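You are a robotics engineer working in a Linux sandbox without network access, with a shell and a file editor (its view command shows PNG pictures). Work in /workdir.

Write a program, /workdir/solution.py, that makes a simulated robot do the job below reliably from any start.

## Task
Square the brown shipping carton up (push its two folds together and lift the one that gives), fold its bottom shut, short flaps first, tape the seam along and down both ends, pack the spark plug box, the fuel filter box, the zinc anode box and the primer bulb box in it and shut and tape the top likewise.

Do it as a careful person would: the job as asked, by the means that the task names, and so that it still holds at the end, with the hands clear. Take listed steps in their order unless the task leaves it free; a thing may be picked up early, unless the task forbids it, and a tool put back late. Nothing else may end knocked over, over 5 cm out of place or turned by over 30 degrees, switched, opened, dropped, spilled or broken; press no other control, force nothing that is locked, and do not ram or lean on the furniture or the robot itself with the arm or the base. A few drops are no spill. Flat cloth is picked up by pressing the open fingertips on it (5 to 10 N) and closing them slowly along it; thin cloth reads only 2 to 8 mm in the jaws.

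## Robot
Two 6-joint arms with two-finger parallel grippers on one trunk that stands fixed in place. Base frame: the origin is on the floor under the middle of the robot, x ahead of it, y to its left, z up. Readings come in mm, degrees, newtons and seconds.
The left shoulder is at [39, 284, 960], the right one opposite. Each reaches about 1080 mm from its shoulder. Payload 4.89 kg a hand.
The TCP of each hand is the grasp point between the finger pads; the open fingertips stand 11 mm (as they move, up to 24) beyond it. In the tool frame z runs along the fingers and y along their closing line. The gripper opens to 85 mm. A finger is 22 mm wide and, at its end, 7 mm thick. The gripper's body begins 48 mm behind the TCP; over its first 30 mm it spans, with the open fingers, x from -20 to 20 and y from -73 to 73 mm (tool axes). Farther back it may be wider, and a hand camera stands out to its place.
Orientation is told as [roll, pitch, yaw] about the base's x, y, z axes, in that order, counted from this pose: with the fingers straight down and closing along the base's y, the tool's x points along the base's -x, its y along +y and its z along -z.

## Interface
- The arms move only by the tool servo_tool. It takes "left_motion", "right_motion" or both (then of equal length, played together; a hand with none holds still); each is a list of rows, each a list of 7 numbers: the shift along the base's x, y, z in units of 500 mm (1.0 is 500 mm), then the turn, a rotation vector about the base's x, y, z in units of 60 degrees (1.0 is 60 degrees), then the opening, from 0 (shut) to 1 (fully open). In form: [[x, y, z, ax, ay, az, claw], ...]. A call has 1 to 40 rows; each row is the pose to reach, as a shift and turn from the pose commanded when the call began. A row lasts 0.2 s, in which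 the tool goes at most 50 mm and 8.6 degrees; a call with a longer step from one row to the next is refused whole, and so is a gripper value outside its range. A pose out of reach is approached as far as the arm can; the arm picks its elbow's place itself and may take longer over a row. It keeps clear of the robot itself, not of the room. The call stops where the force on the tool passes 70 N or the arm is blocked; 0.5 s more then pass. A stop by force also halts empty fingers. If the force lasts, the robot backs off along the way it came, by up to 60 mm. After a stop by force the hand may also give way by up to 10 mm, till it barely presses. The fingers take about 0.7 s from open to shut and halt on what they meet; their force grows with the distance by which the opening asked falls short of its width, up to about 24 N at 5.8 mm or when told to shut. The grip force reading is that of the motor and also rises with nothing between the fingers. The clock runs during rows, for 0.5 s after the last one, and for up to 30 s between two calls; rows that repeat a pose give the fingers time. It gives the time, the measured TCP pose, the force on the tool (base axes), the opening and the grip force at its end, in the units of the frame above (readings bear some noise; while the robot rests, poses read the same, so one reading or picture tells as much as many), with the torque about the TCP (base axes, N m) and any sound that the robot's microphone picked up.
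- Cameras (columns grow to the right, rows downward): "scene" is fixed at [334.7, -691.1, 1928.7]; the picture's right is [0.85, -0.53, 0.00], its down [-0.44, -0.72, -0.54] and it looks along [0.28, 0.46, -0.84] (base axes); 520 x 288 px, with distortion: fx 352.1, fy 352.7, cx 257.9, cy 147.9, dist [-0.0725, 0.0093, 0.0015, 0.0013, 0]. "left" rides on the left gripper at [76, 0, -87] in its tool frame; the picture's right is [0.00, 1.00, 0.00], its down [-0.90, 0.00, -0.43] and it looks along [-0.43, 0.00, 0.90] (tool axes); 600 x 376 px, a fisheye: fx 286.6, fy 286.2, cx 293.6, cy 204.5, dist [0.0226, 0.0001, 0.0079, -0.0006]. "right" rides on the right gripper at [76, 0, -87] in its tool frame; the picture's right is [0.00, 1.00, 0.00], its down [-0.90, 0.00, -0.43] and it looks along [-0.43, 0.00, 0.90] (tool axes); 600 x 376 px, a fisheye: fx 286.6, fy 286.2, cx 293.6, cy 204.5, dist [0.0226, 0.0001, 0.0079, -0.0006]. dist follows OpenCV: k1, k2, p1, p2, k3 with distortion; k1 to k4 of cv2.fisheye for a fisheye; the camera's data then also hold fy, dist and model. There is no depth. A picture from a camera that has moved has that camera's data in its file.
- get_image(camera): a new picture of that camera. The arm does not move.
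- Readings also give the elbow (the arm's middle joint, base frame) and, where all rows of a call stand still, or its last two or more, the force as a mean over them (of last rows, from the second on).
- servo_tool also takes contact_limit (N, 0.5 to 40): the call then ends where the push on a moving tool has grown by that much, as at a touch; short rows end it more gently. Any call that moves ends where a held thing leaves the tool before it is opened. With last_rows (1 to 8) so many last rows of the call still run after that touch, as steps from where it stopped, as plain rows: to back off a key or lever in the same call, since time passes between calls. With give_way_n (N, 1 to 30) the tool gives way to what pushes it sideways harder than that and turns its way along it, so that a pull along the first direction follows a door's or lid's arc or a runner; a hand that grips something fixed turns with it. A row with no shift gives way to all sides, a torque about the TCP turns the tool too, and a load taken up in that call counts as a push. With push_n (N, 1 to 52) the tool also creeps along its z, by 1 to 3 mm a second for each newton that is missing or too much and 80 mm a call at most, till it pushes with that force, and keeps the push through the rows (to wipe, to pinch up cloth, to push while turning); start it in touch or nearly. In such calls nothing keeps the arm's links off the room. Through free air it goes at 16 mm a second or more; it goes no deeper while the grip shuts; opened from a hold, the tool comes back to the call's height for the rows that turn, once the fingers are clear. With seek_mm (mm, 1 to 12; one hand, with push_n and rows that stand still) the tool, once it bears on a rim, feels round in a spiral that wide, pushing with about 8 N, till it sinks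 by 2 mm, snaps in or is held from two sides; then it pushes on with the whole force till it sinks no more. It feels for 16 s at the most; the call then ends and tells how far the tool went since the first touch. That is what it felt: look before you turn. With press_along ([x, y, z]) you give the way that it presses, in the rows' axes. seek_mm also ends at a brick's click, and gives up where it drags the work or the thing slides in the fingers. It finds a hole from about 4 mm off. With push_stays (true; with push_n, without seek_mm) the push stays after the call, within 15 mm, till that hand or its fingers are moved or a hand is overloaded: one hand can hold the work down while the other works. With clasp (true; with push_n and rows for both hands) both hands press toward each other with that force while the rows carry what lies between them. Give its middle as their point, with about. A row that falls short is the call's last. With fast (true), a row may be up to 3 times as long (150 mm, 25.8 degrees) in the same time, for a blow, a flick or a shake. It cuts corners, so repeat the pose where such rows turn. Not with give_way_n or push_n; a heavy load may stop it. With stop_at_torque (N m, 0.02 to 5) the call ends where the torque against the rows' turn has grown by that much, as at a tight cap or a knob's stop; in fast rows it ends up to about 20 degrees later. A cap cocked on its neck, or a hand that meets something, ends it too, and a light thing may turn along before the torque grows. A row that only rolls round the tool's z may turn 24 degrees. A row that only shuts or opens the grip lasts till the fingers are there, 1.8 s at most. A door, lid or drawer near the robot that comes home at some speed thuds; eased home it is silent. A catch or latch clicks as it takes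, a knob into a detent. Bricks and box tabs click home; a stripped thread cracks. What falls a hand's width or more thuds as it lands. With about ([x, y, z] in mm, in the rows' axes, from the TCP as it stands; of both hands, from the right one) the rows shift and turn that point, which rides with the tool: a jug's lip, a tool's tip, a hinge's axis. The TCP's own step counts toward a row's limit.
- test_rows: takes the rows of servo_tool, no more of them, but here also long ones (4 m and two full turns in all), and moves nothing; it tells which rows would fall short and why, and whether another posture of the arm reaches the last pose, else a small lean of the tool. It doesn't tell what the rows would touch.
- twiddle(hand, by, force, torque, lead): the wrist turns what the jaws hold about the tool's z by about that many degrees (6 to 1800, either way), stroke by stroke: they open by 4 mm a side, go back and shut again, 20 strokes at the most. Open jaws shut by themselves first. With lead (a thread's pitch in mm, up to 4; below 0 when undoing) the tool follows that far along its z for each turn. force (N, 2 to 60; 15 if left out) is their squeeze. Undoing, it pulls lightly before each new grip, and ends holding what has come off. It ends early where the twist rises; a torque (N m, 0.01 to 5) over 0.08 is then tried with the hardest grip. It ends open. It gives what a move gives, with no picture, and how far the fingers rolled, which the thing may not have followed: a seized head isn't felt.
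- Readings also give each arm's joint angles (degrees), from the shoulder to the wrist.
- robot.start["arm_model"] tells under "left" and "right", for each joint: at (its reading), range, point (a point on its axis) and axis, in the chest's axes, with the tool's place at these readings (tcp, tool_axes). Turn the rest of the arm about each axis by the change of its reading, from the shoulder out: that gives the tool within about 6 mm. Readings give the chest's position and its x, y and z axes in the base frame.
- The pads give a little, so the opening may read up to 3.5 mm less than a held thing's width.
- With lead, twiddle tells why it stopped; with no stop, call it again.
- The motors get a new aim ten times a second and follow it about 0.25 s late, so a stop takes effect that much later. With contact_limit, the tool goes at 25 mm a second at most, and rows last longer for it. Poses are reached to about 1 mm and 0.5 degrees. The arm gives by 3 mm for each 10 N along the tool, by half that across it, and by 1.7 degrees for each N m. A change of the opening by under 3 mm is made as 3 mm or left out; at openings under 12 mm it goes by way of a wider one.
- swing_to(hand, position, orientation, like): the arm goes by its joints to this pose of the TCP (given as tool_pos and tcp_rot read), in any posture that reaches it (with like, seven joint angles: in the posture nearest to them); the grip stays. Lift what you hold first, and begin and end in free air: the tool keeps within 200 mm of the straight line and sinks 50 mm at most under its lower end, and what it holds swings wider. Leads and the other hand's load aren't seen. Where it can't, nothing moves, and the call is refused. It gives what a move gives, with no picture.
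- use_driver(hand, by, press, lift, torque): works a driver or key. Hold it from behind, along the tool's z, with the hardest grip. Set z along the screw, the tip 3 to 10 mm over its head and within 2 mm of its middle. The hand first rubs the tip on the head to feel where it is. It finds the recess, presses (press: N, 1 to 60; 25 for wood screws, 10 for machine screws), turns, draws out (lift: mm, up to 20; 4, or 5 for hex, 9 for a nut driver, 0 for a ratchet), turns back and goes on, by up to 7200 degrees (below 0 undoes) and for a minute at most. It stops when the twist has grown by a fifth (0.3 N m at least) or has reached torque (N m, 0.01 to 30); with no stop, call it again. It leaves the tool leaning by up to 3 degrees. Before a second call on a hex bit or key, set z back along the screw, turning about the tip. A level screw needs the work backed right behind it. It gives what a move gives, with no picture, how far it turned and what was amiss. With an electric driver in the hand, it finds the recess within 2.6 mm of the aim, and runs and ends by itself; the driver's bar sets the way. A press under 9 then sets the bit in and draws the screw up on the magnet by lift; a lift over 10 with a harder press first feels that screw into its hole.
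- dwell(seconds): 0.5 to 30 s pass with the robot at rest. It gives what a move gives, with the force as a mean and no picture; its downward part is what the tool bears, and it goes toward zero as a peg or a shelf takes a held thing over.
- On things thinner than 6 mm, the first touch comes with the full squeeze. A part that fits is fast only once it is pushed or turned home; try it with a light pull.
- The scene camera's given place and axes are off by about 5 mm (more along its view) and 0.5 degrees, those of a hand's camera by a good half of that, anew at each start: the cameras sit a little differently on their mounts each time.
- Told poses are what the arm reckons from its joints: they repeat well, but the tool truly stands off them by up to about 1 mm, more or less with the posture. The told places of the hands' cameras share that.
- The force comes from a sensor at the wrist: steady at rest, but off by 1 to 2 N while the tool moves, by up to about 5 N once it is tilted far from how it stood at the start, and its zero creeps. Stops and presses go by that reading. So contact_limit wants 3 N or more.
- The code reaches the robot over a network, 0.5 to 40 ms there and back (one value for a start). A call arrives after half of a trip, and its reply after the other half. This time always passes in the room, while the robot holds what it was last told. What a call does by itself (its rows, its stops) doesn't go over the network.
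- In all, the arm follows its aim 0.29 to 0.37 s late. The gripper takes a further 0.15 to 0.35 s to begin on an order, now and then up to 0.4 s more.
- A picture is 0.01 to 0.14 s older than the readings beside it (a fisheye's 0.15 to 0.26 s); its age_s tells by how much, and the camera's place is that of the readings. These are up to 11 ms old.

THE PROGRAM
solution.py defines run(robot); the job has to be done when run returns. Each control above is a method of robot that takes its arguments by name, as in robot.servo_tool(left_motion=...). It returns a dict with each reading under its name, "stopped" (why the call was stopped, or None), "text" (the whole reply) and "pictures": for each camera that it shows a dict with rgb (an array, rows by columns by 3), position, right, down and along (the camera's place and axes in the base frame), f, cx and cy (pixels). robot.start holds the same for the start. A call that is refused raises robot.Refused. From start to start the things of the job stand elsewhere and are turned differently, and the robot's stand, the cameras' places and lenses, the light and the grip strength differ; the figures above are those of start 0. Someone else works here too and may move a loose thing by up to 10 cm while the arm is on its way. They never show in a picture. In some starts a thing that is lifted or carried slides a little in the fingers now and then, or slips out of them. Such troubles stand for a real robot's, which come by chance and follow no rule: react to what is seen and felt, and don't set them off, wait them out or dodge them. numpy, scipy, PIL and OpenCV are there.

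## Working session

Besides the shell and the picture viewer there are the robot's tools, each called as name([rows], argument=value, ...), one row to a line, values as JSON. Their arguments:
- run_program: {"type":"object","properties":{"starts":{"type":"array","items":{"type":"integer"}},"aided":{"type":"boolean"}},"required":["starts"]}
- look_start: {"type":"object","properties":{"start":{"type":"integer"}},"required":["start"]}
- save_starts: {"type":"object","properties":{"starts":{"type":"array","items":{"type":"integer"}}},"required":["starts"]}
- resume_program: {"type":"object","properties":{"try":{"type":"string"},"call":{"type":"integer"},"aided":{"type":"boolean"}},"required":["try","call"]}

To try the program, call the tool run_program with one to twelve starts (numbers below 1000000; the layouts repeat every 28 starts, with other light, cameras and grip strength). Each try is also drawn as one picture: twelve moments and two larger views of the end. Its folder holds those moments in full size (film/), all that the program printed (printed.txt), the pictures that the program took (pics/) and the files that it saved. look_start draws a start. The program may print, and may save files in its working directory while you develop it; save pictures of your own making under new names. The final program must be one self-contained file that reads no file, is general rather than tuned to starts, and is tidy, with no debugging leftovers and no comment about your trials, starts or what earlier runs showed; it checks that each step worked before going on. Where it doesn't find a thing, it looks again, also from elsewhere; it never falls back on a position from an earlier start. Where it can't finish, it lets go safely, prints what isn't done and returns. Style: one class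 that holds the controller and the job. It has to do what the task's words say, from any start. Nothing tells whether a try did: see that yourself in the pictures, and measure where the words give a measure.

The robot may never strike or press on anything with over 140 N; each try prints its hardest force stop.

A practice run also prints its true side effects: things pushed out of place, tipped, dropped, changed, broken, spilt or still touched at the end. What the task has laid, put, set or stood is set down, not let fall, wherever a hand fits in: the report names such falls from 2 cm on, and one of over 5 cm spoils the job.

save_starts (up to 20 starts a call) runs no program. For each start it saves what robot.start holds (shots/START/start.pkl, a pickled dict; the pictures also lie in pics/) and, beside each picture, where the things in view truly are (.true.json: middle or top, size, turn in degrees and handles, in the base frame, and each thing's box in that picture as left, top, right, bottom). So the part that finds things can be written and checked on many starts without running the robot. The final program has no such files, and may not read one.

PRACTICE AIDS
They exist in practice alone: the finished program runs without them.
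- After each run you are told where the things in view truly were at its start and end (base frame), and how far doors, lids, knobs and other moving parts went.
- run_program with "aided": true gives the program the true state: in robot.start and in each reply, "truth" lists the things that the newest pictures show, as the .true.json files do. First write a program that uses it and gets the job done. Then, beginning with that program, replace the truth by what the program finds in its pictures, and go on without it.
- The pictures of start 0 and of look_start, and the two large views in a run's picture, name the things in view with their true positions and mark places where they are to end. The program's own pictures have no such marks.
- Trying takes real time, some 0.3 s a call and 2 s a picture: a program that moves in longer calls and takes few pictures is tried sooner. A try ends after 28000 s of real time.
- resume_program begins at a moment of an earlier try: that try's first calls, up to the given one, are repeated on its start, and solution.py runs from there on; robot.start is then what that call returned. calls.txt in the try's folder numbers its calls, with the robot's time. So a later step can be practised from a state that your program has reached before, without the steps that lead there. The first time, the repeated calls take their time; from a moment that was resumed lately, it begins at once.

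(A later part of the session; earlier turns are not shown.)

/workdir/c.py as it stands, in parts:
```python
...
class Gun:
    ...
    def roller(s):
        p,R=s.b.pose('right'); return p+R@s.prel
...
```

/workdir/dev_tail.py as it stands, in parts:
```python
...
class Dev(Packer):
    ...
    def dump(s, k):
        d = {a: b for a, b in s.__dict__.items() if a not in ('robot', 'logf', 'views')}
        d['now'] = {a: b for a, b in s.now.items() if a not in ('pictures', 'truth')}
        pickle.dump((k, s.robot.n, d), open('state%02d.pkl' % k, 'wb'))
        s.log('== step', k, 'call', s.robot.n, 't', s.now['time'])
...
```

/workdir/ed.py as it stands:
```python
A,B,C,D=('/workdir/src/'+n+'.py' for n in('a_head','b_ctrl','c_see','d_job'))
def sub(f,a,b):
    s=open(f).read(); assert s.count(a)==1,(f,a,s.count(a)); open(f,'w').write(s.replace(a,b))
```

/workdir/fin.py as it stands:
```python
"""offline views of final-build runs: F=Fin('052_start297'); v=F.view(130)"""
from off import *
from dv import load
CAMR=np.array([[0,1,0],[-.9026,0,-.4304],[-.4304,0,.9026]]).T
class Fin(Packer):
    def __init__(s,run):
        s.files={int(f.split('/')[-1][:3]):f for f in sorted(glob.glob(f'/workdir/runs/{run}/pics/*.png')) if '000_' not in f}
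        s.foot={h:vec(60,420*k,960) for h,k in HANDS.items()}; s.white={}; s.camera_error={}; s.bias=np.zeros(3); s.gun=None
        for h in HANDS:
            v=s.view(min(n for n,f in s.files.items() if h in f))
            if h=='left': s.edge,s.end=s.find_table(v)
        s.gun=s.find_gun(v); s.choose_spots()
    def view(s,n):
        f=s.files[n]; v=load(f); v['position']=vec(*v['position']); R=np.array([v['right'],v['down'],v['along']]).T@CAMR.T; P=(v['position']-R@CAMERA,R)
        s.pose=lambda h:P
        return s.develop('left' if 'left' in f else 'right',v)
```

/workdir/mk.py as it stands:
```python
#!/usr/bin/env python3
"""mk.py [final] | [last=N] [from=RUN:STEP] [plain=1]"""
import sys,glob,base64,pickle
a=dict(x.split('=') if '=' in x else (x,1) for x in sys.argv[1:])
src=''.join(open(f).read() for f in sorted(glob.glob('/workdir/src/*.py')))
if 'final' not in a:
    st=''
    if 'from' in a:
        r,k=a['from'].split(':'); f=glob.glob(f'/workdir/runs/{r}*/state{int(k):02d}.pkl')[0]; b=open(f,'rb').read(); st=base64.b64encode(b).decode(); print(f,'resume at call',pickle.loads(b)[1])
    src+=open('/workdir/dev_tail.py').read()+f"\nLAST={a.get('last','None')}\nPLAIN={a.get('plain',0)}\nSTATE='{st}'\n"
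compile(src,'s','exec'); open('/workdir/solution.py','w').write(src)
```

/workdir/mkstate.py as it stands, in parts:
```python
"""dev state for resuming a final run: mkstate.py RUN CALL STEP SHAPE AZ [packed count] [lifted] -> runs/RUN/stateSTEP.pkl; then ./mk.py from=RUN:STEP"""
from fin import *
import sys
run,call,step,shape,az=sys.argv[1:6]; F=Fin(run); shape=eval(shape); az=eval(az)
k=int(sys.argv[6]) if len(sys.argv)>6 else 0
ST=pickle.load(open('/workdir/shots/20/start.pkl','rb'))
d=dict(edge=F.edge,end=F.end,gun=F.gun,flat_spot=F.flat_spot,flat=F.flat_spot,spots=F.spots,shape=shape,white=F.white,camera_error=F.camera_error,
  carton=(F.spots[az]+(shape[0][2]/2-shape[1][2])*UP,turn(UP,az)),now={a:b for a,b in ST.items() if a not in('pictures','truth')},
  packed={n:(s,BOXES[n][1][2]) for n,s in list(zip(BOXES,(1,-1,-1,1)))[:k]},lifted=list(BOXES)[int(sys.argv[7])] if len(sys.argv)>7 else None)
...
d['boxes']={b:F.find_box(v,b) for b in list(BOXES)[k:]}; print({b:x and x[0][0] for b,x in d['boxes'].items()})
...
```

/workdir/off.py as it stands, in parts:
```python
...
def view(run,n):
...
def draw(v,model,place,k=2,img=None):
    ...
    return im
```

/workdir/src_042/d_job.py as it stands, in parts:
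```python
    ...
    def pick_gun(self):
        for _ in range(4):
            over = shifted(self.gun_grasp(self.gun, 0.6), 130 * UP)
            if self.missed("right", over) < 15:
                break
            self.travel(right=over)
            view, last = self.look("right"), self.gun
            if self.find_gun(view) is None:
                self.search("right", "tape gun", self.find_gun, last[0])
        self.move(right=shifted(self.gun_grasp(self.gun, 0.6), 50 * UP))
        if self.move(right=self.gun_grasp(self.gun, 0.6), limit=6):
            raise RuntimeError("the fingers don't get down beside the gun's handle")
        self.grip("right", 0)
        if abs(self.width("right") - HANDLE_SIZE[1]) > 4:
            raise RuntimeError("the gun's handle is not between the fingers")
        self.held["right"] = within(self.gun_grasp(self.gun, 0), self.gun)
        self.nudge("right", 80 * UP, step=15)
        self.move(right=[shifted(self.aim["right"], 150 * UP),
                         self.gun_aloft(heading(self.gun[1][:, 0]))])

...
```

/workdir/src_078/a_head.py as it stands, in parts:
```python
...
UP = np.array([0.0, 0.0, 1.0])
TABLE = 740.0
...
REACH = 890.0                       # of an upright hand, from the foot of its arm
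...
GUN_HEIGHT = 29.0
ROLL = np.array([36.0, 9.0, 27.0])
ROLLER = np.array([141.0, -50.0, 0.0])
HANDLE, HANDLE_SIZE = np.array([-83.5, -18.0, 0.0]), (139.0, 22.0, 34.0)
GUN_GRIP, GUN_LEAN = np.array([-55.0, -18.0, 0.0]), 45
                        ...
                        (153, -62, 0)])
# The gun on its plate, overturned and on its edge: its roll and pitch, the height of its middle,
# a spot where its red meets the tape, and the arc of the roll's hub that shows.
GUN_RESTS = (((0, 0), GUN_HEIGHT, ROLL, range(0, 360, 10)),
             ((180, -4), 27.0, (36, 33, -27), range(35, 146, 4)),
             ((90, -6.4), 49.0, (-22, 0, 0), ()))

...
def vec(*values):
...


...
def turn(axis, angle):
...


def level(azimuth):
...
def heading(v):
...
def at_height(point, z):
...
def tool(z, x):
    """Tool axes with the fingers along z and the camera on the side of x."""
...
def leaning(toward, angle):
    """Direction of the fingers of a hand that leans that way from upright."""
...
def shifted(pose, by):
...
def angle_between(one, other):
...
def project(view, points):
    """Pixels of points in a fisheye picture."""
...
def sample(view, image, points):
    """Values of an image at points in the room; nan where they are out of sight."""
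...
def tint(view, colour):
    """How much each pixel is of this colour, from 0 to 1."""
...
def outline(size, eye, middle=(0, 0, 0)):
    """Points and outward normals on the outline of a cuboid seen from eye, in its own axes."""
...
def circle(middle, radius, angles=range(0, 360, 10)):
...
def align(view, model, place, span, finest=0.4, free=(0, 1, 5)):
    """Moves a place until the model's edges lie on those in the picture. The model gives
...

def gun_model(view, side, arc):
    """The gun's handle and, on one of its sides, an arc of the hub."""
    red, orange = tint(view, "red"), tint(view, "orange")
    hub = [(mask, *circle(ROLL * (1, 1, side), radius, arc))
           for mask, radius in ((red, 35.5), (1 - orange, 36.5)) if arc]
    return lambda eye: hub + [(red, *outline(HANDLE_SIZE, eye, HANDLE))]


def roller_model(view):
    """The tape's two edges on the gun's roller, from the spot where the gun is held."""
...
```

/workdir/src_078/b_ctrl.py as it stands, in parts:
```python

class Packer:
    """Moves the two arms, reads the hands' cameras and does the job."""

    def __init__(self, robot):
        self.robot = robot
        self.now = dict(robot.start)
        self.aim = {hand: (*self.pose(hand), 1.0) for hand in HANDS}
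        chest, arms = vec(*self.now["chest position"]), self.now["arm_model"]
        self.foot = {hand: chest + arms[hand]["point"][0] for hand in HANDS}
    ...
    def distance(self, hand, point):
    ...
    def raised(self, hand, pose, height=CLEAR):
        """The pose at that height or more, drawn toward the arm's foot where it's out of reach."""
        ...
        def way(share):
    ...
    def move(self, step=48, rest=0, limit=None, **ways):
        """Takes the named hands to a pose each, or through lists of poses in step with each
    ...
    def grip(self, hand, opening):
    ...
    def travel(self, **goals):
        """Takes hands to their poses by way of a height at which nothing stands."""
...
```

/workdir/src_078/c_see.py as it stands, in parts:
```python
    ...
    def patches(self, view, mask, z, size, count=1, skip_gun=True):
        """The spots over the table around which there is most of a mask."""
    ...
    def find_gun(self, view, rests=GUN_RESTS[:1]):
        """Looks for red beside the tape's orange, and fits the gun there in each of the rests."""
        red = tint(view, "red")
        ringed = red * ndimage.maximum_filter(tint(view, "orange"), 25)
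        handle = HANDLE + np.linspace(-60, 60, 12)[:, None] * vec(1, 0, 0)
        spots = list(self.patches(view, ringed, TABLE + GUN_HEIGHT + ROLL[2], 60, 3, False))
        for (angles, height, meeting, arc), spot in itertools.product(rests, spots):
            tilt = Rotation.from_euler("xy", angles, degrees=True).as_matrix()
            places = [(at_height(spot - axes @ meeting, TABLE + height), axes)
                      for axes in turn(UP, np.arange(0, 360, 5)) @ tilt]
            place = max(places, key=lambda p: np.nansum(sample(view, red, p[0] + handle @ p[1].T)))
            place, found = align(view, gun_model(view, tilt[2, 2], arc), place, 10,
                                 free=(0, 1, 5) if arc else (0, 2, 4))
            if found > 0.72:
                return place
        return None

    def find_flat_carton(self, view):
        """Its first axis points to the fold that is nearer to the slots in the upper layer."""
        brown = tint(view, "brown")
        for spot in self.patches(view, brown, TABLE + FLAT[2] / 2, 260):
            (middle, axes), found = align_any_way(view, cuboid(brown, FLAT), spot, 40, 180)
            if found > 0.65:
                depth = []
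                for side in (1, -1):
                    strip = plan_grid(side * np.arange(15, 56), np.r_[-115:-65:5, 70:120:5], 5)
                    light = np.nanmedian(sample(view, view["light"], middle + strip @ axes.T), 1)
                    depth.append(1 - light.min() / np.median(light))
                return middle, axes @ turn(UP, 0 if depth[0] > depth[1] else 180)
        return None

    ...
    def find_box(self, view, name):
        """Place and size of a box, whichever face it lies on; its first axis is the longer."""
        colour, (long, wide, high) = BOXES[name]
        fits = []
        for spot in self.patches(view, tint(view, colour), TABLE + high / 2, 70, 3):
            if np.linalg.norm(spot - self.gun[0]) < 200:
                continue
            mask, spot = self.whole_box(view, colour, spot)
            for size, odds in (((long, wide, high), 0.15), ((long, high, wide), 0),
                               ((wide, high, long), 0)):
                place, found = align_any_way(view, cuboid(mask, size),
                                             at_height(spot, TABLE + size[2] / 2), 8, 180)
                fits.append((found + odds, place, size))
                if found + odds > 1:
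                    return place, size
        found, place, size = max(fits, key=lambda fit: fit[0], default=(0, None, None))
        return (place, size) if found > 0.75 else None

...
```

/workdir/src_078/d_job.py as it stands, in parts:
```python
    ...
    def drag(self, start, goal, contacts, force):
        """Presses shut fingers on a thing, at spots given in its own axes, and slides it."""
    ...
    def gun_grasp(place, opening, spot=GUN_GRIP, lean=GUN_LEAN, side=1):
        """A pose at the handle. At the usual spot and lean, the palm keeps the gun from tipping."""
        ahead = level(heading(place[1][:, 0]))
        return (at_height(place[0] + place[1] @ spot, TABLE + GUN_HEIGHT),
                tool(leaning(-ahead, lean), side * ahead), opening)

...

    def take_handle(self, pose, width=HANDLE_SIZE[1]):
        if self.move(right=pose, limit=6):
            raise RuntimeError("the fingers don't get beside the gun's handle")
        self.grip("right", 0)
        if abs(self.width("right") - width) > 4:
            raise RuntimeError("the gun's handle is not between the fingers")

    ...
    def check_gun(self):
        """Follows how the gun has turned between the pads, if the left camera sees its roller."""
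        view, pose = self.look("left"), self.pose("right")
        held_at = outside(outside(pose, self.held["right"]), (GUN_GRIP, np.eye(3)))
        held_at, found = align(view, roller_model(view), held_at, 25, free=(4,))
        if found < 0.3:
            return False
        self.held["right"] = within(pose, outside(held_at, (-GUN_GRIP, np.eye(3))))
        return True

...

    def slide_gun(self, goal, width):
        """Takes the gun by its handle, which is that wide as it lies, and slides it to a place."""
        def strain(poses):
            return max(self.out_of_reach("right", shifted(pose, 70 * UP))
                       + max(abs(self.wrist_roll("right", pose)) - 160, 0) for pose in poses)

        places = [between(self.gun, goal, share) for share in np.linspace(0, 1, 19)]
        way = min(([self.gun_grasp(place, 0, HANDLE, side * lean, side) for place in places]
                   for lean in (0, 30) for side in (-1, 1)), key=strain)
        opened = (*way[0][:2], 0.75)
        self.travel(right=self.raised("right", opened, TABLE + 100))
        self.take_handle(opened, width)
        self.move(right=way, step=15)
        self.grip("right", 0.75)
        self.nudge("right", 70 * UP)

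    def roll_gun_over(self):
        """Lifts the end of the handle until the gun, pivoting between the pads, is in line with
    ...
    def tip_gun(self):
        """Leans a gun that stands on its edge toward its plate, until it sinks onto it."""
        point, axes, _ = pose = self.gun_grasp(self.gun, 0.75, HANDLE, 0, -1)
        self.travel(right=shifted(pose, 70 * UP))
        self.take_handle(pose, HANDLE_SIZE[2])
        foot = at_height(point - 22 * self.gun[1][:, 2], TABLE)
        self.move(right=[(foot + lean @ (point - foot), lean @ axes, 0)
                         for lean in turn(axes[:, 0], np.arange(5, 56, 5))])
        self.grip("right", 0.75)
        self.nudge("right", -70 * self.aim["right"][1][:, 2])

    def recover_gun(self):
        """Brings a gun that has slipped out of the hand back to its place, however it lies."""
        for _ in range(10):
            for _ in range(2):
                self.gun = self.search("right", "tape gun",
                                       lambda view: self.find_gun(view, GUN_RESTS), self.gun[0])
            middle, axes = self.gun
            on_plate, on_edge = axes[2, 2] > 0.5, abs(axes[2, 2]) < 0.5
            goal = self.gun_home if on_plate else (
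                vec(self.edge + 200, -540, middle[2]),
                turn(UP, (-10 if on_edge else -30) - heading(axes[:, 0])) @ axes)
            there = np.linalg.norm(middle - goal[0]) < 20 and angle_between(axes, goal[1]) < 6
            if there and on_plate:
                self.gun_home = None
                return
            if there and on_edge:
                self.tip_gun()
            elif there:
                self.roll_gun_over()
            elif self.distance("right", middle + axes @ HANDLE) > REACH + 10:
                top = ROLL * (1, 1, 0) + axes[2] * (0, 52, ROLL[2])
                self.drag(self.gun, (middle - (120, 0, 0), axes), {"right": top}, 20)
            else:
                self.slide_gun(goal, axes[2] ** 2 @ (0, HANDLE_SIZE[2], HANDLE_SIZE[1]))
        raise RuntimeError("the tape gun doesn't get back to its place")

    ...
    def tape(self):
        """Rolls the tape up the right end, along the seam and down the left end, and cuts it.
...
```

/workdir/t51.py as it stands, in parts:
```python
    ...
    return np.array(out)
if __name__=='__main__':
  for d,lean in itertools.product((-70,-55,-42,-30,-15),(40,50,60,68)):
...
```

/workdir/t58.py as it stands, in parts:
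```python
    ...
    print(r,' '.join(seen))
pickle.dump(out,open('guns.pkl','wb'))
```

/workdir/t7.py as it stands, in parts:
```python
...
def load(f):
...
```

```bash
cd /workdir && cat > t57.py <<'EOF'
from off import *
out=[]
for f in sorted(glob.glob('runs/04[4-9]*/v*.pkl')+glob.glob('runs/050*/v*.pkl')):
    d=pickle.load(open(f,'rb'))
    if not isinstance(d,tuple) or len(d)<10: continue
    t=d[9].get('red tape gun')
    if t and t.get('tilt',0) and t['tilt']>20 and t['centre'][2]<800 and 'right' not in d[2] and d[0]['position'][2]>1240 and d[0]['position'][1]<-250:
        r,n=f.split('/')[1],int(f[-7:-4]); s,v,T=view(r,n); g=s.find_gun(v,GUN_RESTS)
        print(r,n,t['centre'],t['yaw'],t['tilt'],None if g is None else (g[0],round(heading(g[1][:,0])),g[1][2].round(1))); out.append((r,n,g,v,s.edge,520,t))
pickle.dump(out,open('guns2.pkl','wb'))
EOF
python3 t57.py
```

```text
048_start21 20 [860.0, -570.0, 767.0] -30.0 176 (array([ 855.9, -570.6,  767.1]), -29, array([ 0.1,  0. , -1. ]))
048_start21 22 [860.0, -570.0, 767.0] -30.0 176 (array([ 855.2, -571. ,  767. ]), -29, array([ 0.1,  0. , -1. ]))
048_start21 112 [1019.0, -548.0, 767.0] -149.0 176 (array([1014.5, -550.8,  766.9]), -150, array([ 0.1,  0. , -1. ]))
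048_start21 114 [1019.0, -548.0, 767.0] -149.0 176 (array([1012.4, -552.5,  767.1]), -150, array([ 0.1,  0. , -1. ]))
048_start21 118 [1019.0, -548.0, 767.0] -149.0 176 (array([1014.3, -551.1,  767. ]), -149, array([ 0.1,  0. , -1. ]))
048_start23 20 [757.0, -566.0, 767.0] -30.0 176 None
048_start23 22 [757.0, -566.0, 767.0] -30.0 176 (array([ 759.2, -568.9,  767. ]), -30, array([ 0.1,  0. , -1. ]))
048_start23 86 [812.0, -457.0, 789.0] -55.0 90 (array([ 808.4, -448.1,  789. ]), -56, array([0.1, 1. , 0. ]))
048_start23 88 [812.0, -457.0, 789.0] -55.0 90 (array([ 816.7, -443.8,  789.4]), -52, array([ 0.1,  1. , -0. ]))
048_start23 90 [812.0, -457.0, 789.0] -55.0 90 (array([ 810.4, -450.3,  789.4]), -55, array([0.1, 1. , 0. ]))
048_start23 92 [812.0, -457.0, 789.0] -55.0 90 None
048_start23 94 [812.0, -457.0, 789.0] -55.0 90 None
048_start23 96 [812.0, -457.0, 789.0] -55.0 90 (array([ 808.4, -444.2,  788.6]), -55, array([0.1, 1. , 0. ]))
048_start23 98 [812.0, -457.0, 789.0] -55.0 90 (array([ 808.7, -448.5,  789.1]), -56, array([0.1, 1. , 0. ]))
049_start21 20 [860.0, -571.0, 767.0] -30.0 176 (array([ 856.3, -571.5,  767.1]), -29, array([ 0.1,  0. , -1. ]))
049_start21 22 [860.0, -571.0, 767.0] -30.0 176 (array([ 857.1, -572.1,  766.9]), -30, array([ 0.1,  0. , -1. ]))
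049_start21 30 [879.0, -540.0, 767.0] -30.0 176 (array([ 875.1, -540.8,  767.1]), -30, array([ 0.1,  0. , -1. ]))
049_start21 88 [955.0, -462.0, 792.0] -90.0 90 None
049_start21 90 [955.0, -462.0, 792.0] -90.0 90 None
049_start21 94 [955.0, -462.0, 792.0] -90.0 90 None
049_start23 20 [756.0, -567.0, 767.0] -30.0 176 None
049_start23 22 [756.0, -567.0, 767.0] -30.0 176 (array([ 758.7, -569.1,  766.9]), -30, array([ 0.1, -0. , -1. ]))
049_start23 30 [778.0, -538.0, 767.0] -30.0 176 (array([ 780.1, -539. ,  767.1]), -31, array([ 0.1, -0. , -1. ]))
049_start23 97 [723.0, -542.0, 789.0] 1.0 90 None
049_start23 99 [723.0, -542.0, 789.0] 1.0 90 (array([ 714.2, -548.9,  788.6]), -2, array([ 0.1,  1. , -0. ]))
049_start23 103 [717.0, -469.0, 789.0] 17.0 90 (array([ 709. , -474.2,  789.1]), 16, array([0.1, 1. , 0. ]))
049_start23 107 [696.0, -413.0, 789.0] 28.0 90 (array([ 688.9, -417.5,  788.9]), 29, array([0.1, 1. , 0. ]))
049_start23 111 [657.0, -330.0, 784.0] 22.0 90 (array([ 647.7, -332.3,  789. ]), 25, array([ 0.1,  1. , -0. ]))
049_start23 115 [657.0, -330.0, 784.0] 22.0 90 None
049_start23 117 [657.0, -330.0, 784.0] 22.0 90 None
049_start23 119 [657.0, -330.0, 784.0] 22.0 90 None
049_start23 121 [657.0, -330.0, 784.0] 22.0 90 None
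049_start23 123 [657.0, -330.0, 784.0] 22.0 90 None
049_start23 125 [657.0, -330.0, 784.0] 22.0 90 None
050_start21 20 [865.0, -573.0, 767.0] -30.0 176 (array([ 861.4, -574.5,  766.9]), -29, array([ 0.1,  0. , -1. ]))
050_start21 22 [865.0, -573.0, 767.0] -30.0 176 (array([ 862.6, -574.3,  767. ]), -30, array([ 0.1,  0. , -1. ]))
050_start21 24 [865.0, -573.0, 767.0] -30.0 176 (array([ 862.5, -574.5,  767. ]), -30, array([ 0.1,  0. , -1. ]))
050_start21 32 [877.0, -539.0, 767.0] -30.0 176 (array([ 875. , -540.7,  766.7]), -31, array([ 0.1,  0. , -1. ]))
050_start21 34 [877.0, -539.0, 767.0] -30.0 176 (array([ 874.9, -540.4,  766.9]), -31, array([ 0.1, -0. , -1. ]))
050_start21 71 [849.0, -592.0, 789.0] 89.0 90 None
050_start21 73 [849.0, -592.0, 789.0] 89.0 90 None
050_start21 75 [849.0, -592.0, 789.0] 89.0 90 None
050_start21 77 [849.0, -592.0, 789.0] 89.0 90 (array([ 853.2, -608.9,  788.2]), 85, array([0.1, 1. , 0. ]))
050_start21 79 [849.0, -592.0, 789.0] 89.0 90 (array([ 856.5, -604.8,  789.4]), 83, array([0.1, 1. , 0. ]))
050_start21 87 [890.0, -543.0, 789.0] -10.0 90 (array([ 887.4, -540.4,  790.4]), -9, array([0.1, 1. , 0. ]))
050_start21 89 [890.0, -543.0, 789.0] -10.0 90 (array([ 879.9, -541.9,  789.2]), -10, array([0.1, 1. , 0. ]))
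050_start21 97 [900.0, -458.0, 767.0] 5.0 176 (array([ 897.5, -459.1,  766.9]), 5, array([ 0.1,  0. , -1. ]))
050_start21 99 [900.0, -458.0, 767.0] 5.0 176 (array([ 897.4, -458.7,  766.9]), 5, array([ 0.1,  0. , -1. ]))
050_start21 107 [880.0, -540.0, 767.0] -30.0 176 (array([ 877.2, -541.4,  766.9]), -30, array([ 0.1,  0. , -1. ]))
050_start21 109 [880.0, -540.0, 767.0] -30.0 176 (array([ 877.1, -541.3,  766.8]), -30, array([ 0.1,  0. , -1. ]))
050_start23 20 [756.0, -567.0, 767.0] -30.0 176 None
050_start23 22 [756.0, -567.0, 767.0] -30.0 176 (array([ 758. , -568.4,  766.9]), -31, array([ 0.1, -0. , -1. ]))
050_start23 24 [756.0, -567.0, 767.0] -30.0 176 (array([ 757.8, -568.7,  766.9]), -31, array([ 0.1, -0. , -1. ]))
050_start23 32 [777.0, -538.0, 767.0] -30.0 176 (array([ 779.4, -540. ,  767.1]), -30, array([ 0.1, -0. , -1. ]))
050_start23 34 [777.0, -538.0, 767.0] -30.0 176 (array([ 779.8, -539.3,  767.1]), -31, array([ 0.1, -0. , -1. ]))
050_start23 71 [717.0, -554.0, 767.0] 90.0 176 None
050_start23 73 [717.0, -554.0, 767.0] 90.0 176 (array([ 719. , -554.3,  767. ]), 90, array([ 0.1,  0. , -1. ]))
050_start23 75 [717.0, -554.0, 767.0] 90.0 176 (array([ 719.6, -555.3,  766.9]), 92, array([ 0.1,  0. , -1. ]))
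050_start23 83 [783.0, -540.0, 767.0] -30.0 176 (array([ 785.1, -542.2,  766.9]), -30, array([ 0.1,  0. , -1. ]))
050_start23 85 [783.0, -540.0, 767.0] -30.0 176 (array([ 785.7, -541.9,  766.9]), -30, array([ 0.1, -0. , -1. ]))
050_start23 121 [944.0, -499.0, 767.0] -97.0 176 (array([ 946.2, -501. ,  767. ]), -97, array([ 0.1, -0. , -1. ]))
050_start23 123 [944.0, -499.0, 767.0] -97.0 176 (array([ 946.1, -502. ,  767.1]), -97, array([ 0.1, -0. , -1. ]))
050_start23 125 [944.0, -499.0, 767.0] -97.0 176 (array([ 946.5, -501.5,  767. ]), -97, array([ 0.1, -0. , -1. ]))
050_start23 134 [830.0, -495.0, 767.0] -97.0 176 (array([ 832.4, -497.6,  767. ]), -98, array([ 0.1, -0. , -1. ]))
050_start23 136 [830.0, -495.0, 767.0] -97.0 176 (array([ 832. , -498. ,  767.1]), -98, array([ 0.1, -0. , -1. ]))
050_start23 144 [778.0, -537.0, 767.0] -30.0 176 (array([ 780.5, -538.6,  767.1]), -31, array([ 0.1, -0. , -1. ]))
050_start23 146 [778.0, -537.0, 767.0] -30.0 176 (array([ 780.5, -538.6,  767.1]), -30, array([ 0.1, -0. , -1. ]))
```

```bash
cd /workdir && python3 - <<'EOF'
from ed import *
sub(A,'''# The gun on its plate, overturned and on its edge: its roll and pitch, the height of its middle,
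# a spot where its red meets the tape, and the arc of the roll's hub that shows.''','''# The gun on its plate, overturned and on either edge: its roll and pitch, the height of its
# middle, a spot where its red meets the tape, and the arc of the roll's hub that shows.''')
sub(A,'''             ((90, -6.4), 49.0, (-22, 0, 0), ()))''','''             ((90, -6.4), 49.0, (-22, 0, 0), ()),
             ((-90, -20.8), 48.0, (-22, -18, 0), ()))''')
s=open(A).read(); i=s.index('def gun_model'); j=s.index('class Packer')
s=s[:i]+'''def wound_tape(orange, middle, radius):
    """The model of the tape's two edges where it runs round the gun's roll or roller."""
    def edges(eye):
        facing = heading(eye - middle)
        arc, _ = circle(middle, radius, np.linspace(facing - 70, facing + 70, 21))
        return [(orange, arc + 24 * side, np.tile(side, (len(arc), 1))) for side in (UP, -UP)]
    return edges


def gun_model(view, tilt, arc):
    """The model of a tilted gun: its handle, and an arc of the hub or else the tape."""
    red, orange = tint(view, "red"), tint(view, "orange")

    def edges(eye):
        parts = [(red, *outline(HANDLE_SIZE, eye @ tilt, HANDLE))]
        if arc:
            parts += [(mask, *circle(ROLL * (1, 1, tilt[2, 2]), radius, arc))
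                      for mask, radius in ((red, 35.5), (1 - orange, 36.5))]
        else:
            for middle, radius in ((ROLL * (1, 1, 0), 52), (ROLLER, 12)):
                parts += wound_tape(orange, middle, radius)(eye @ tilt)
        return [(mask, points @ tilt.T, normals @ tilt.T) for mask, points, normals in parts]
    return edges


'''+s[j:]
open(A,'w').write(s)
sub(D,'''        held_at, found = align(view, roller_model(view), held_at, 25, free=(4,))
''','''        roller = wound_tape(tint(view, "orange"), ROLLER - GUN_GRIP, 12)
        held_at, found = align(view, roller, held_at, 25, free=(4,))
''')
EOF
cat > t59.py <<'EOF'
from off import *
def fits(s,view):
    red = tint(view, "red")
    ringed = red * ndimage.maximum_filter(tint(view, "orange"), 25)
    handle = HANDLE + np.linspace(-60, 60, 12)[:, None] * vec(1, 0, 0)
    spots = list(s.patches(view, ringed, TABLE + GUN_HEIGHT + ROLL[2], 60, 3, False)); out=[]
    for (angles, height, meeting, arc) in GUN_RESTS:
        best=(0,None)
        for spot in spots:
            tilt = Rotation.from_euler("xy", angles, degrees=True).as_matrix()
            places = [(at_height(spot - axes @ tilt @ meeting, TABLE + height), axes) for axes in turn(UP, np.arange(0, 360, 5))]
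            place = max(places, key=lambda p: np.nansum(sample(view, red, p[0] + handle @ (p[1]@tilt).T)))
            place, found = align(view, gun_model(view, tilt, arc), place, SPAN)
            if found>best[0]: best=(found,place,tilt,arc)
        out.append(best)
    return out,spots
SPAN=10
if __name__=='__main__':
  import sys; SPAN=float(sys.argv[1])
  G=[g+(None,) for g in pickle.load(open('guns.pkl','rb')) if g[0].startswith('078')][:5]+[g for g in pickle.load(open('guns2.pkl','rb')) if g[-1]['tilt']==90][:-3]
  for r,n,g,v,edge,end,t in G:
    s=Packer.__new__(Packer); s.edge,s.end=edge,end
    o,spots=fits(s,v); b=max(o,key=lambda x:x[0])
    print(r[:3],n,t and (t['centre'][:2],t['yaw']),[round(float(x[0]),2) for x in o],b[1] and (b[1][0][:2].round(),round(heading(b[1][1][:,0]))),len(spots))
EOF
python3 t59.py 10
```

```text
Traceback (most recent call last):
  File "<stdin>", line 7, in <module>
ValueError: substring not found
Traceback (most recent call last):
  File "/workdir/t59.py", line 23, in <module>
    o,spots=fits(s,v); b=max(o,key=lambda x:x[0])
            ~~~~^^^^^
  File "/workdir/t59.py", line 13, in fits
    place, found = align(view, gun_model(view, tilt, arc), place, SPAN)
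                               ~~~~~~~~~^^^^^^^^^^^^^^^^^
  File "<string>", line 264, in gun_model
ValueError: setting an array element with a sequence. The requested array has an inhomogeneous shape after 1 dimensions. The detected shape was (3,) + inhomogeneous part.
```

```bash
cd /workdir && python3 - <<'EOF'
from ed import *
s=open(A).read(); i=s.index('def gun_model')
s=s[:i]+'''def wound_tape(orange, middle, radius):
    """The model of the tape's two edges where it runs round the gun's roll or roller."""
    def edges(eye):
        facing = heading(eye - middle)
        arc, _ = circle(middle, radius, np.linspace(facing - 70, facing + 70, 21))
        return [(orange, arc + 24 * side, np.tile(side, (len(arc), 1))) for side in (UP, -UP)]
    return edges


def gun_model(view, tilt, arc):
    """The model of a tilted gun: its handle, and an arc of the hub or else the tape."""
    red, orange = tint(view, "red"), tint(view, "orange")

    def edges(eye):
        parts = [(red, *outline(HANDLE_SIZE, eye @ tilt, HANDLE))]
        if arc:
            parts += [(mask, *circle(ROLL * (1, 1, tilt[2, 2]), radius, arc))
                      for mask, radius in ((red, 35.5), (1 - orange, 36.5))]
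        else:
            for middle, radius in ((ROLL * (1, 1, 0), 52), (ROLLER, 12)):
                parts += wound_tape(orange, middle, radius)(eye @ tilt)
        return [(mask, points @ tilt.T, normals @ tilt.T) for mask, points, normals in parts]
    return edges
'''
open(A,'w').write(s)
sub(D,'''        held_at, found = align(view, roller_model(view), held_at, 25, free=(4,))
''','''        roller = wound_tape(tint(view, "orange"), ROLLER - GUN_GRIP, 12)
        held_at, found = align(view, roller, held_at, 25, free=(4,))
''')
EOF
python3 t59.py 10
```

```text
078 201 None [0.21, 0.35, 0.29, 0.56] (array([1050., -536.]), -173) 1
078 203 None [0.21, 0.4, 0.31, 0.58] (array([1030., -537.]), -172) 1
078 205 None [0.27, 0.37, 0.21, 0.38] (array([1049., -540.]), -169) 2
078 207 None [0.21, 0.36, 0.31, 0.64] (array([1052., -535.]), -173) 1
078 209 None [0.21, 0.35, 0.35, 0.72] (array([1032., -538.]), -173) 1
048 86 ([812.0, -457.0], -55.0) [0.16, 0.34, 0.71, 0.75] (array([ 814., -457.]), -55) 1
048 88 ([812.0, -457.0], -55.0) [0.19, 0.32, 0.41, 0.74] (array([ 815., -458.]), -56) 1
048 90 ([812.0, -457.0], -55.0) [0.19, 0.29, 0.79, 0.8] (array([ 815., -458.]), -55) 1
048 92 ([812.0, -457.0], -55.0) [0.15, 0.34, 0.32, 0.58] (array([ 816., -456.]), -56) 1
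048 94 ([812.0, -457.0], -55.0) [0.19, 0.32, 0.38, 0.75] (array([ 816., -458.]), -55) 1
048 96 ([812.0, -457.0], -55.0) [0.16, 0.38, 0.51, 0.78] (array([ 815., -457.]), -55) 1
048 98 ([812.0, -457.0], -55.0) [0.16, 0.35, 0.72, 0.76] (array([ 814., -457.]), -55) 1
049 88 ([955.0, -462.0], -90.0) [0.16, 0.31, 0.22, 0.51] (array([ 948., -441.]), -93) 1
049 90 ([955.0, -462.0], -90.0) [0.25, 0.62, 0.12, 0.22] (array([ 946., -470.]), -90) 2
049 94 ([955.0, -462.0], -90.0) [0.17, 0.3, 0.2, 0.51] (array([ 948., -440.]), -93) 1
049 97 ([723.0, -542.0], 1.0) [0.29, 0.34, 0.17, 0.18] (array([ 742., -518.]), 56) 2
049 99 ([723.0, -542.0], 1.0) [0.18, 0.27, 0.58, 0.79] (array([ 725., -543.]), 1) 1
049 103 ([717.0, -469.0], 17.0) [0.18, 0.25, 0.79, 0.8] (array([ 718., -469.]), 17) 1
049 107 ([696.0, -413.0], 28.0) [0.2, 0.27, 0.7, 0.82] (array([ 687., -419.]), 29) 1
049 111 ([657.0, -330.0], 22.0) [0.16, 0.43, 0.5, 0.8] (array([ 651., -335.]), 25) 1
049 115 ([657.0, -330.0], 22.0) [0.0, 0.0, 0.0, 0.0] None 0
049 117 ([657.0, -330.0], 22.0) [0.0, 0.0, 0.0, 0.0] None 0
049 119 ([657.0, -330.0], 22.0) [0.0, 0.0, 0.0, 0.0] None 0
049 121 ([657.0, -330.0], 22.0) [0.0, 0.0, 0.0, 0.0] None 0
049 123 ([657.0, -330.0], 22.0) [0.0, 0.0, 0.0, 0.0] None 0
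049 125 ([657.0, -330.0], 22.0) [0.0, 0.0, 0.0, 0.0] None 0
050 71 ([849.0, -592.0], 89.0) [0.22, 0.34, 0.31, 0.8] (array([ 846., -593.]), 89) 2
050 73 ([849.0, -592.0], 89.0) [0.21, 0.25, 0.46, 0.85] (array([ 846., -593.]), 89) 1
050 75 ([849.0, -592.0], 89.0) [0.24, 0.31, 0.32, 0.76] (array([ 845., -593.]), 89) 2
050 77 ([849.0, -592.0], 89.0) [0.25, 0.37, 0.45, 0.88] (array([ 846., -593.]), 89) 2
```

```bash
cd /workdir && cat > t60.py <<'EOF'
from t59 import *
import t59,sys
t59.SPAN=float(sys.argv[1])
G=[g+(None,) for g in pickle.load(open('guns.pkl','rb')) if g[0].startswith('078')][:5]+[g for g in pickle.load(open('guns2.pkl','rb')) if (g[0][:3],g[1]) in (('048',86),('048',92),('049',88),('049',90),('049',97),('050',71),('049',115))]
ims=[]
for r,n,g,v,edge,end,t in G:
    s=Packer.__new__(Packer); s.edge,s.end=edge,end
    o,spots=fits(s,v); b=o[3]
    if b[1] is None: c=project(v,vec(*t['centre']))*3; im=cv2.resize(v['rgb'][:,:,::-1],None,fx=3,fy=3)
    else: im=draw(v,gun_model(v,b[2],b[3]),b[1],3); c=project(v,b[1][0])*3
    im=cv2.copyMakeBorder(im,300,300,300,300,0); x,y=(c+300).astype(int); im=im[y-190:y+190,x-130:x+130].copy(); cv2.putText(im,f'{r[:3]} {n} {b[0]:.2f}',(2,14),0,.5,(0,0,0),1); ims.append(im)
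cv2.imwrite('o.png',np.vstack([np.hstack(ims[:6]),np.hstack(ims[6:12])]))
EOF
python3 t60.py 20
```

```text
(no output)
```

View /workdir/o.png

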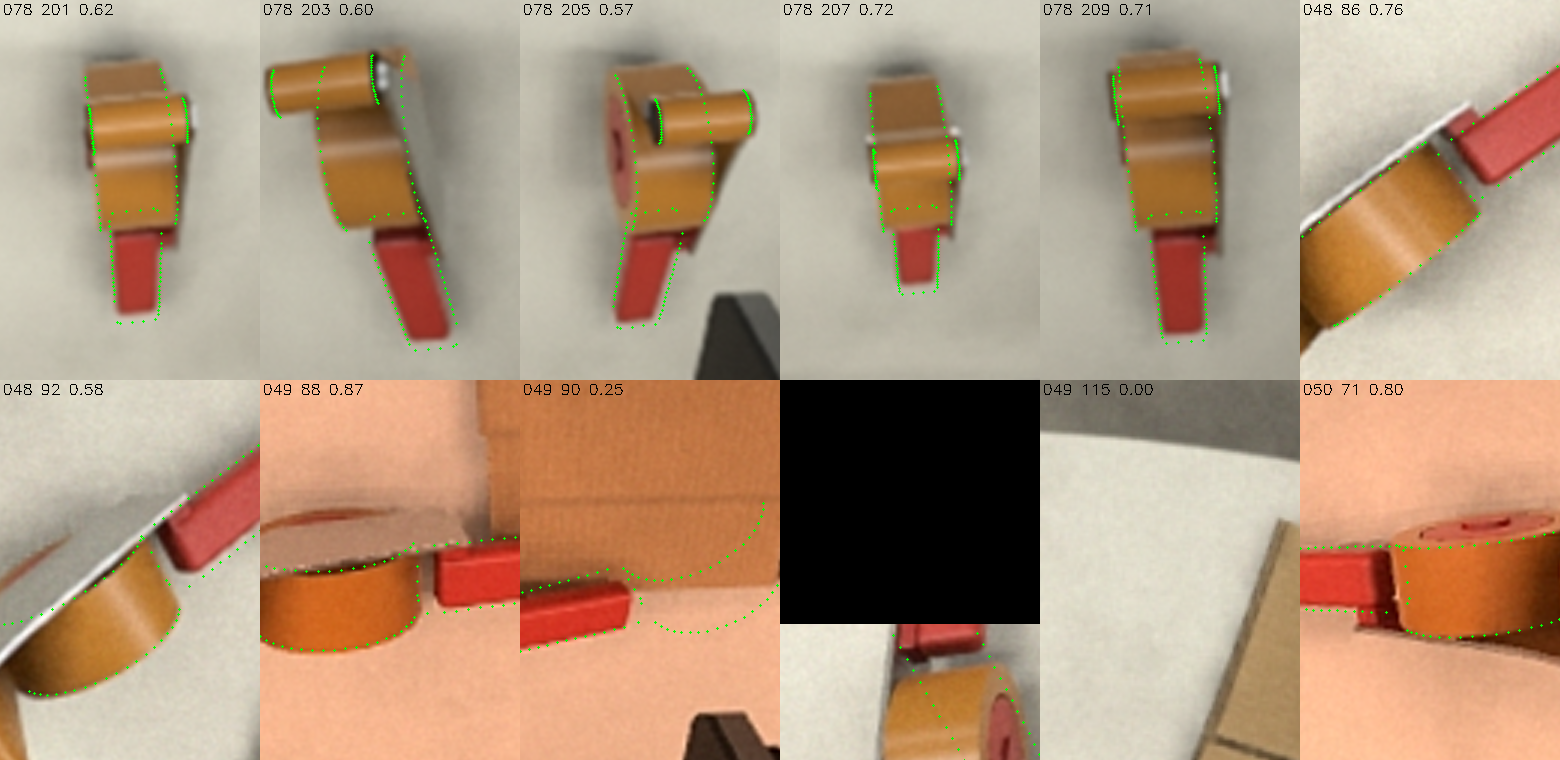

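```bash
cd /workdir && python3 - <<'EOF'
from ed import *
s=open(C).read(); i=s.index('        for (angles, height, meeting, arc), spot in'); j=s.index('    def find_flat_carton')
s=s[:i]+'''        fits = []
        for (angles, height, meeting, arc), spot in itertools.product(rests, spots):
            tilt = Rotation.from_euler("xy", angles, degrees=True).as_matrix()
            places = [(at_height(spot - axes @ tilt @ meeting, TABLE + height), axes)
                      for axes in turn(UP, np.arange(0, 360, 5))]
            place = max(places, key=lambda p: np.nansum(
                sample(view, red, p[0] + handle @ (p[1] @ tilt).T)))
            place, found = align(view, gun_model(view, tilt, arc), place, 10 if arc else 20)
            fits.append((found + (0 if arc else 0.12), (place[0], place[1] @ tilt)))
        found, place = max(fits, key=lambda fit: fit[0], default=(0, None))
        return place if found > 0.72 else None

'''+s[j:]
open(C,'w').write(s)
sub(D,'''        ahead = level(heading(place[1][:, 0]))
        return (at_height(place[0] + place[1] @ spot, TABLE + GUN_HEIGHT),
                tool(leaning(-ahead, lean), side * ahead), opening)''','''        ahead, point = level(heading(place[1][:, 0])), place[0] + place[1] @ spot
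        return (at_height(point, max(point[2], TABLE + GUN_HEIGHT)),
                tool(leaning(-ahead, lean), side * ahead), opening)''')
sub(D,'''    def slide_gun(self, goal, width):
        """Takes the gun by its handle, which is that wide as it lies, and slides it to a place."""''','''    def slide_gun(self, goal, spot, width):
        """Takes the gun at a spot where it is that wide, and slides it to a place."""''')
sub(D,'''        way = min(([self.gun_grasp(place, 0, HANDLE, side * lean, side) for place in places]
                   for lean in (0, 30) for side in (-1, 1)), key=strain)
        opened = (*way[0][:2], 0.75)
        self.travel(right=self.raised("right", opened, TABLE + 100))
        self.take_handle(opened, width)
        self.move(right=way, step=15)
        self.grip("right", 0.75)
''','''        way = min(([self.gun_grasp(place, 0, spot, side * lean, side) for place in places]
                   for lean in (0, 30) for side in (-1, 1)), key=strain)
        opened = (*way[0][:2], min((width + 42) / 85, 1))
        self.travel(right=self.raised("right", opened, opened[0][2] + 70))
        self.take_gun(opened, width)
        self.move(right=way, step=15)
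        self.grip("right", opened[2])
''')
sub(D,'''        foot = at_height(point - 22 * self.gun[1][:, 2], TABLE)
        self.move(right=[(foot + lean @ (point - foot), lean @ axes, 0)
                         for lean in turn(axes[:, 0], np.arange(5, 56, 5))])''','''        plate = -self.gun[1][:, 2]
        foot = at_height(point + 22 * plate, TABLE)
        self.move(right=[(foot + lean @ (point - foot), lean @ axes, 0)
                         for lean in turn(np.cross(UP, plate), np.arange(5, 56, 5))])''')
sub(D,'''            if there and on_edge:
                self.tip_gun()
            elif there:
                self.roll_gun_over()
            elif self.distance("right", middle + axes @ HANDLE) > REACH + 10:
                top = ROLL * (1, 1, 0) + axes[2] * (0, 52, ROLL[2])
                self.drag(self.gun, (middle - (120, 0, 0), axes), {"right": top}, 20)
            else:
                self.slide_gun(goal, axes[2] ** 2 @ (0, HANDLE_SIZE[2], HANDLE_SIZE[1]))
''','''            too_far = self.distance("right", middle + axes @ HANDLE) - REACH - 10
            nearer = shifted(self.gun, vec(-too_far - 50, 0, 0))
            if there and on_edge:
                self.tip_gun()
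            elif there:
                self.roll_gun_over()
            elif too_far < 0:
                self.slide_gun(goal, HANDLE, HANDLE_SIZE[2 if on_edge else 1])
            elif on_edge:
                self.slide_gun(nearer, ROLLER, 2 * ROLL[2])
            else:
                self.drag(self.gun, nearer, {"right": ROLL * (1, 1, axes[2, 2])}, 20)
''')
s=open(D).read().replace('take_handle','take_gun').replace("the fingers don't get beside the gun's handle","the fingers don't get down beside the gun").replace("the gun's handle is not between the fingers","the gun is not between the fingers"); open(D,'w').write(s)
EOF
awk 'length>100' src/*.py
cat > t61.py <<'EOF'
from off import *
import time
t0=time.time(); worst=0; miss=[]
for r,n,g,v,edge,end,*t in pickle.load(open('guns.pkl','rb'))+pickle.load(open('guns2.pkl','rb')):
    s=Packer.__new__(Packer); s.edge,s.end=edge,end; p=s.find_gun(v,GUN_RESTS)
    if g is not None and abs(g[1][2,2])>.5:
        if p is None or angle_between(p[1],g[1])>2 or np.linalg.norm(p[0]-g[0])>3: print('DIFF',r,n,g[0],p and (p[0],p[1][2]))
    elif not r.startswith('078') or n<210: print(r[:3],n,t and t[0]['centre'][:2],t and t[0]['tilt'],p and (p[0][:2].round(),round(heading(p[1][:,0])),p[1][2].round(1)),end='; ')
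print(time.time()-t0)
EOF
python3 t61.py | sed 's/array//g'
```

```text
078 201 [] [] (([1032., -538.]), -173, ([ 0.4, -0.9,  0. ])); 078 203 [] [] None; 078 205 [] [] None; 078 207 [] [] (([1032., -538.]), -173, ([ 0.4, -0.9,  0. ])); 078 209 [] [] (([1032., -538.]), -173, ([ 0.4, -0.9,  0. ])); 048 20 [757.0, -566.0] 176 None; 048 86 [812.0, -457.0] 90 (([ 814., -457.]), -55, ([ 0.4, -0.9,  0. ])); 048 88 [812.0, -457.0] 90 (([ 815., -458.]), -56, ([ 0.4, -0.9,  0. ])); 048 90 [812.0, -457.0] 90 (([ 814., -458.]), -55, ([ 0.4, -0.9,  0. ])); 048 92 [812.0, -457.0] 90 None; 048 94 [812.0, -457.0] 90 (([ 815., -458.]), -55, ([ 0.4, -0.9,  0. ])); 048 96 [812.0, -457.0] 90 (([ 815., -457.]), -55, ([ 0.4, -0.9,  0. ])); 048 98 [812.0, -457.0] 90 (([ 814., -457.]), -55, ([ 0.4, -0.9,  0. ])); 049 88 [955.0, -462.0] 90 (([ 953., -465.]), -92, ([ 0.4, -0.9,  0. ])); 049 90 [955.0, -462.0] 90 None; 049 94 [955.0, -462.0] 90 (([ 953., -465.]), -92, ([ 0.4, -0.9,  0. ])); 049 20 [756.0, -567.0] 176 None; 049 97 [723.0, -542.0] 90 None; 049 99 [723.0, -542.0] 90 (([ 725., -543.]), 1, ([ 0.4, -0.9,  0. ])); 049 103 [717.0, -469.0] 90 (([ 708., -473.]), 16, ([0.1, 1. , 0. ])); 049 107 [696.0, -413.0] 90 (([ 698., -413.]), 29, ([ 0.4, -0.9,  0. ])); 049 111 [657.0, -330.0] 90 (([ 651., -335.]), 25, ([ 0.4, -0.9,  0. ])); 049 115 [657.0, -330.0] 90 None; 049 117 [657.0, -330.0] 90 None; 049 119 [657.0, -330.0] 90 None; 049 121 [657.0, -330.0] 90 None; 049 123 [657.0, -330.0] 90 None; 049 125 [657.0, -330.0] 90 None; 050 71 [849.0, -592.0] 90 (([ 846., -593.]), 89, ([ 0.4, -0.9,  0. ])); 050 73 [849.0, -592.0] 90 (([ 846., -593.]), 89, ([ 0.4, -0.9,  0. ])); 050 75 [849.0, -592.0] 90 (([ 845., -593.]), 89, ([ 0.4, -0.9,  0. ])); 050 77 [849.0, -592.0] 90 (([ 846., -593.]), 89, ([ 0.4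, -0.9,  0. ])); 050 79 [849.0, -592.0] 90 (([ 846., -592.]), 89, ([ 0.4, -0.9,  0. ])); 050 87 [890.0, -543.0] 90 (([ 887., -544.]), -10, ([ 0.4, -0.9,  0. ])); 050 89 [890.0, -543.0] 90 (([ 888., -544.]), -10, ([ 0.4, -0.9,  0. ])); 050 20 [756.0, -567.0] 176 None; 050 71 [717.0, -554.0] 176 None; DIFF 050_start23 75 [ 719.6 -555.3  766.9] (([ 718.2, -554.8,  767. ]), ([ 0.1,  0. , -1. ]))
114.01288866996765
```

```bash
cd /workdir && python3 - <<'EOF'
from ed import *
sub(A,'''# The gun on its plate, overturned and on either edge: its roll and pitch, the height of its
# middle, a spot where its red meets the tape, and the arc of the roll's hub that shows.
GUN_RESTS = (((0, 0), GUN_HEIGHT, ROLL, range(0, 360, 10)),
             ((180, -4), 27.0, (36, 33, -27), range(35, 146, 4)),
             ((90, -6.4), 49.0, (-22, 0, 0), ()),
             ((-90, -20.8), 48.0, (-22, -18, 0), ()))''','''# The gun on its plate, overturned and on either edge: its roll and pitch, the height of its
# middle, a spot where its red meets the tape, the arc of the roll's hub that shows, and the
# share of its edges that has to be found.
GUN_RESTS = (((0, 0), GUN_HEIGHT, ROLL, range(0, 360, 10), 0.72),
             ((180, -4), 27.0, (36, 33, -27), range(35, 146, 4), 0.72),
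             ((-90, -20.8), 48.0, (-22, -18, 0), (), 0.56),
             ((90, -6.4), 49.0, (-22, 0, 0), (), 0.66))''')
sub(C,'for (angles, height, meeting, arc), spot in','for (angles, height, meeting, arc, needed), spot in')
sub(C,'''            fits.append((found + (0 if arc else 0.12), (place[0], place[1] @ tilt)))
        found, place = max(fits, key=lambda fit: fit[0], default=(0, None))
        return place if found > 0.72 else None
''','''            fits.append((found - needed, (place[0], place[1] @ tilt)))
        margin, place = max(fits, key=lambda fit: fit[0], default=(0, None))
        return place if margin > 0 else None
''')
EOF
python3 t61.py | sed 's/array//g' | tr ';' '\n' | grep -v "0.4, -0.9" | tr '\n' ';'
python3 mkstate.py 078_start7084 163 5 BOTTOM_UP ASKEW && python3 - <<'EOF'
import pickle
f='runs/078_start7084/state05.pkl'; k,n,d=pickle.load(open(f,'rb')); d['gun_home']=d['gun']; d['bent']=90; print(d['gun'][0],d['edge']); pickle.dump((k,n,d),open(f,'wb'))
EOF
./mk.py from=078_start7084:5 last=6
```

```text
 048 20 [757.0, -566.0] 176 None; 049 90 [955.0, -462.0] 90 None; 049 20 [756.0, -567.0] 176 None; 049 97 [723.0, -542.0] 90 None; 049 115 [657.0, -330.0] 90 None; 049 117 [657.0, -330.0] 90 None; 049 119 [657.0, -330.0] 90 None; 049 121 [657.0, -330.0] 90 None; 049 123 [657.0, -330.0] 90 None; 049 125 [657.0, -330.0] 90 None; 050 20 [756.0, -567.0] 176 None; 050 71 [717.0, -554.0] 176 None; DIFF 050_start23 75 [ 719.6 -555.3  766.9] (([ 718.2, -554.8,  767. ]), ([ 0.1,  0. , -1. ]));122.91991782188416;{'spark plug box': array([687.1, 211.8, 754. ]), 'fuel filter box': array([839., 183., 760.]), 'zinc anode box': array([821.6, 301.9, 755. ]), 'primer bulb box': array([687.4, 301.6, 761. ])}
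[ 848.15677939 -606.77055365  769.        ] 584.0
/workdir/runs/078_start7084/state05.pkl resume at call 163
```

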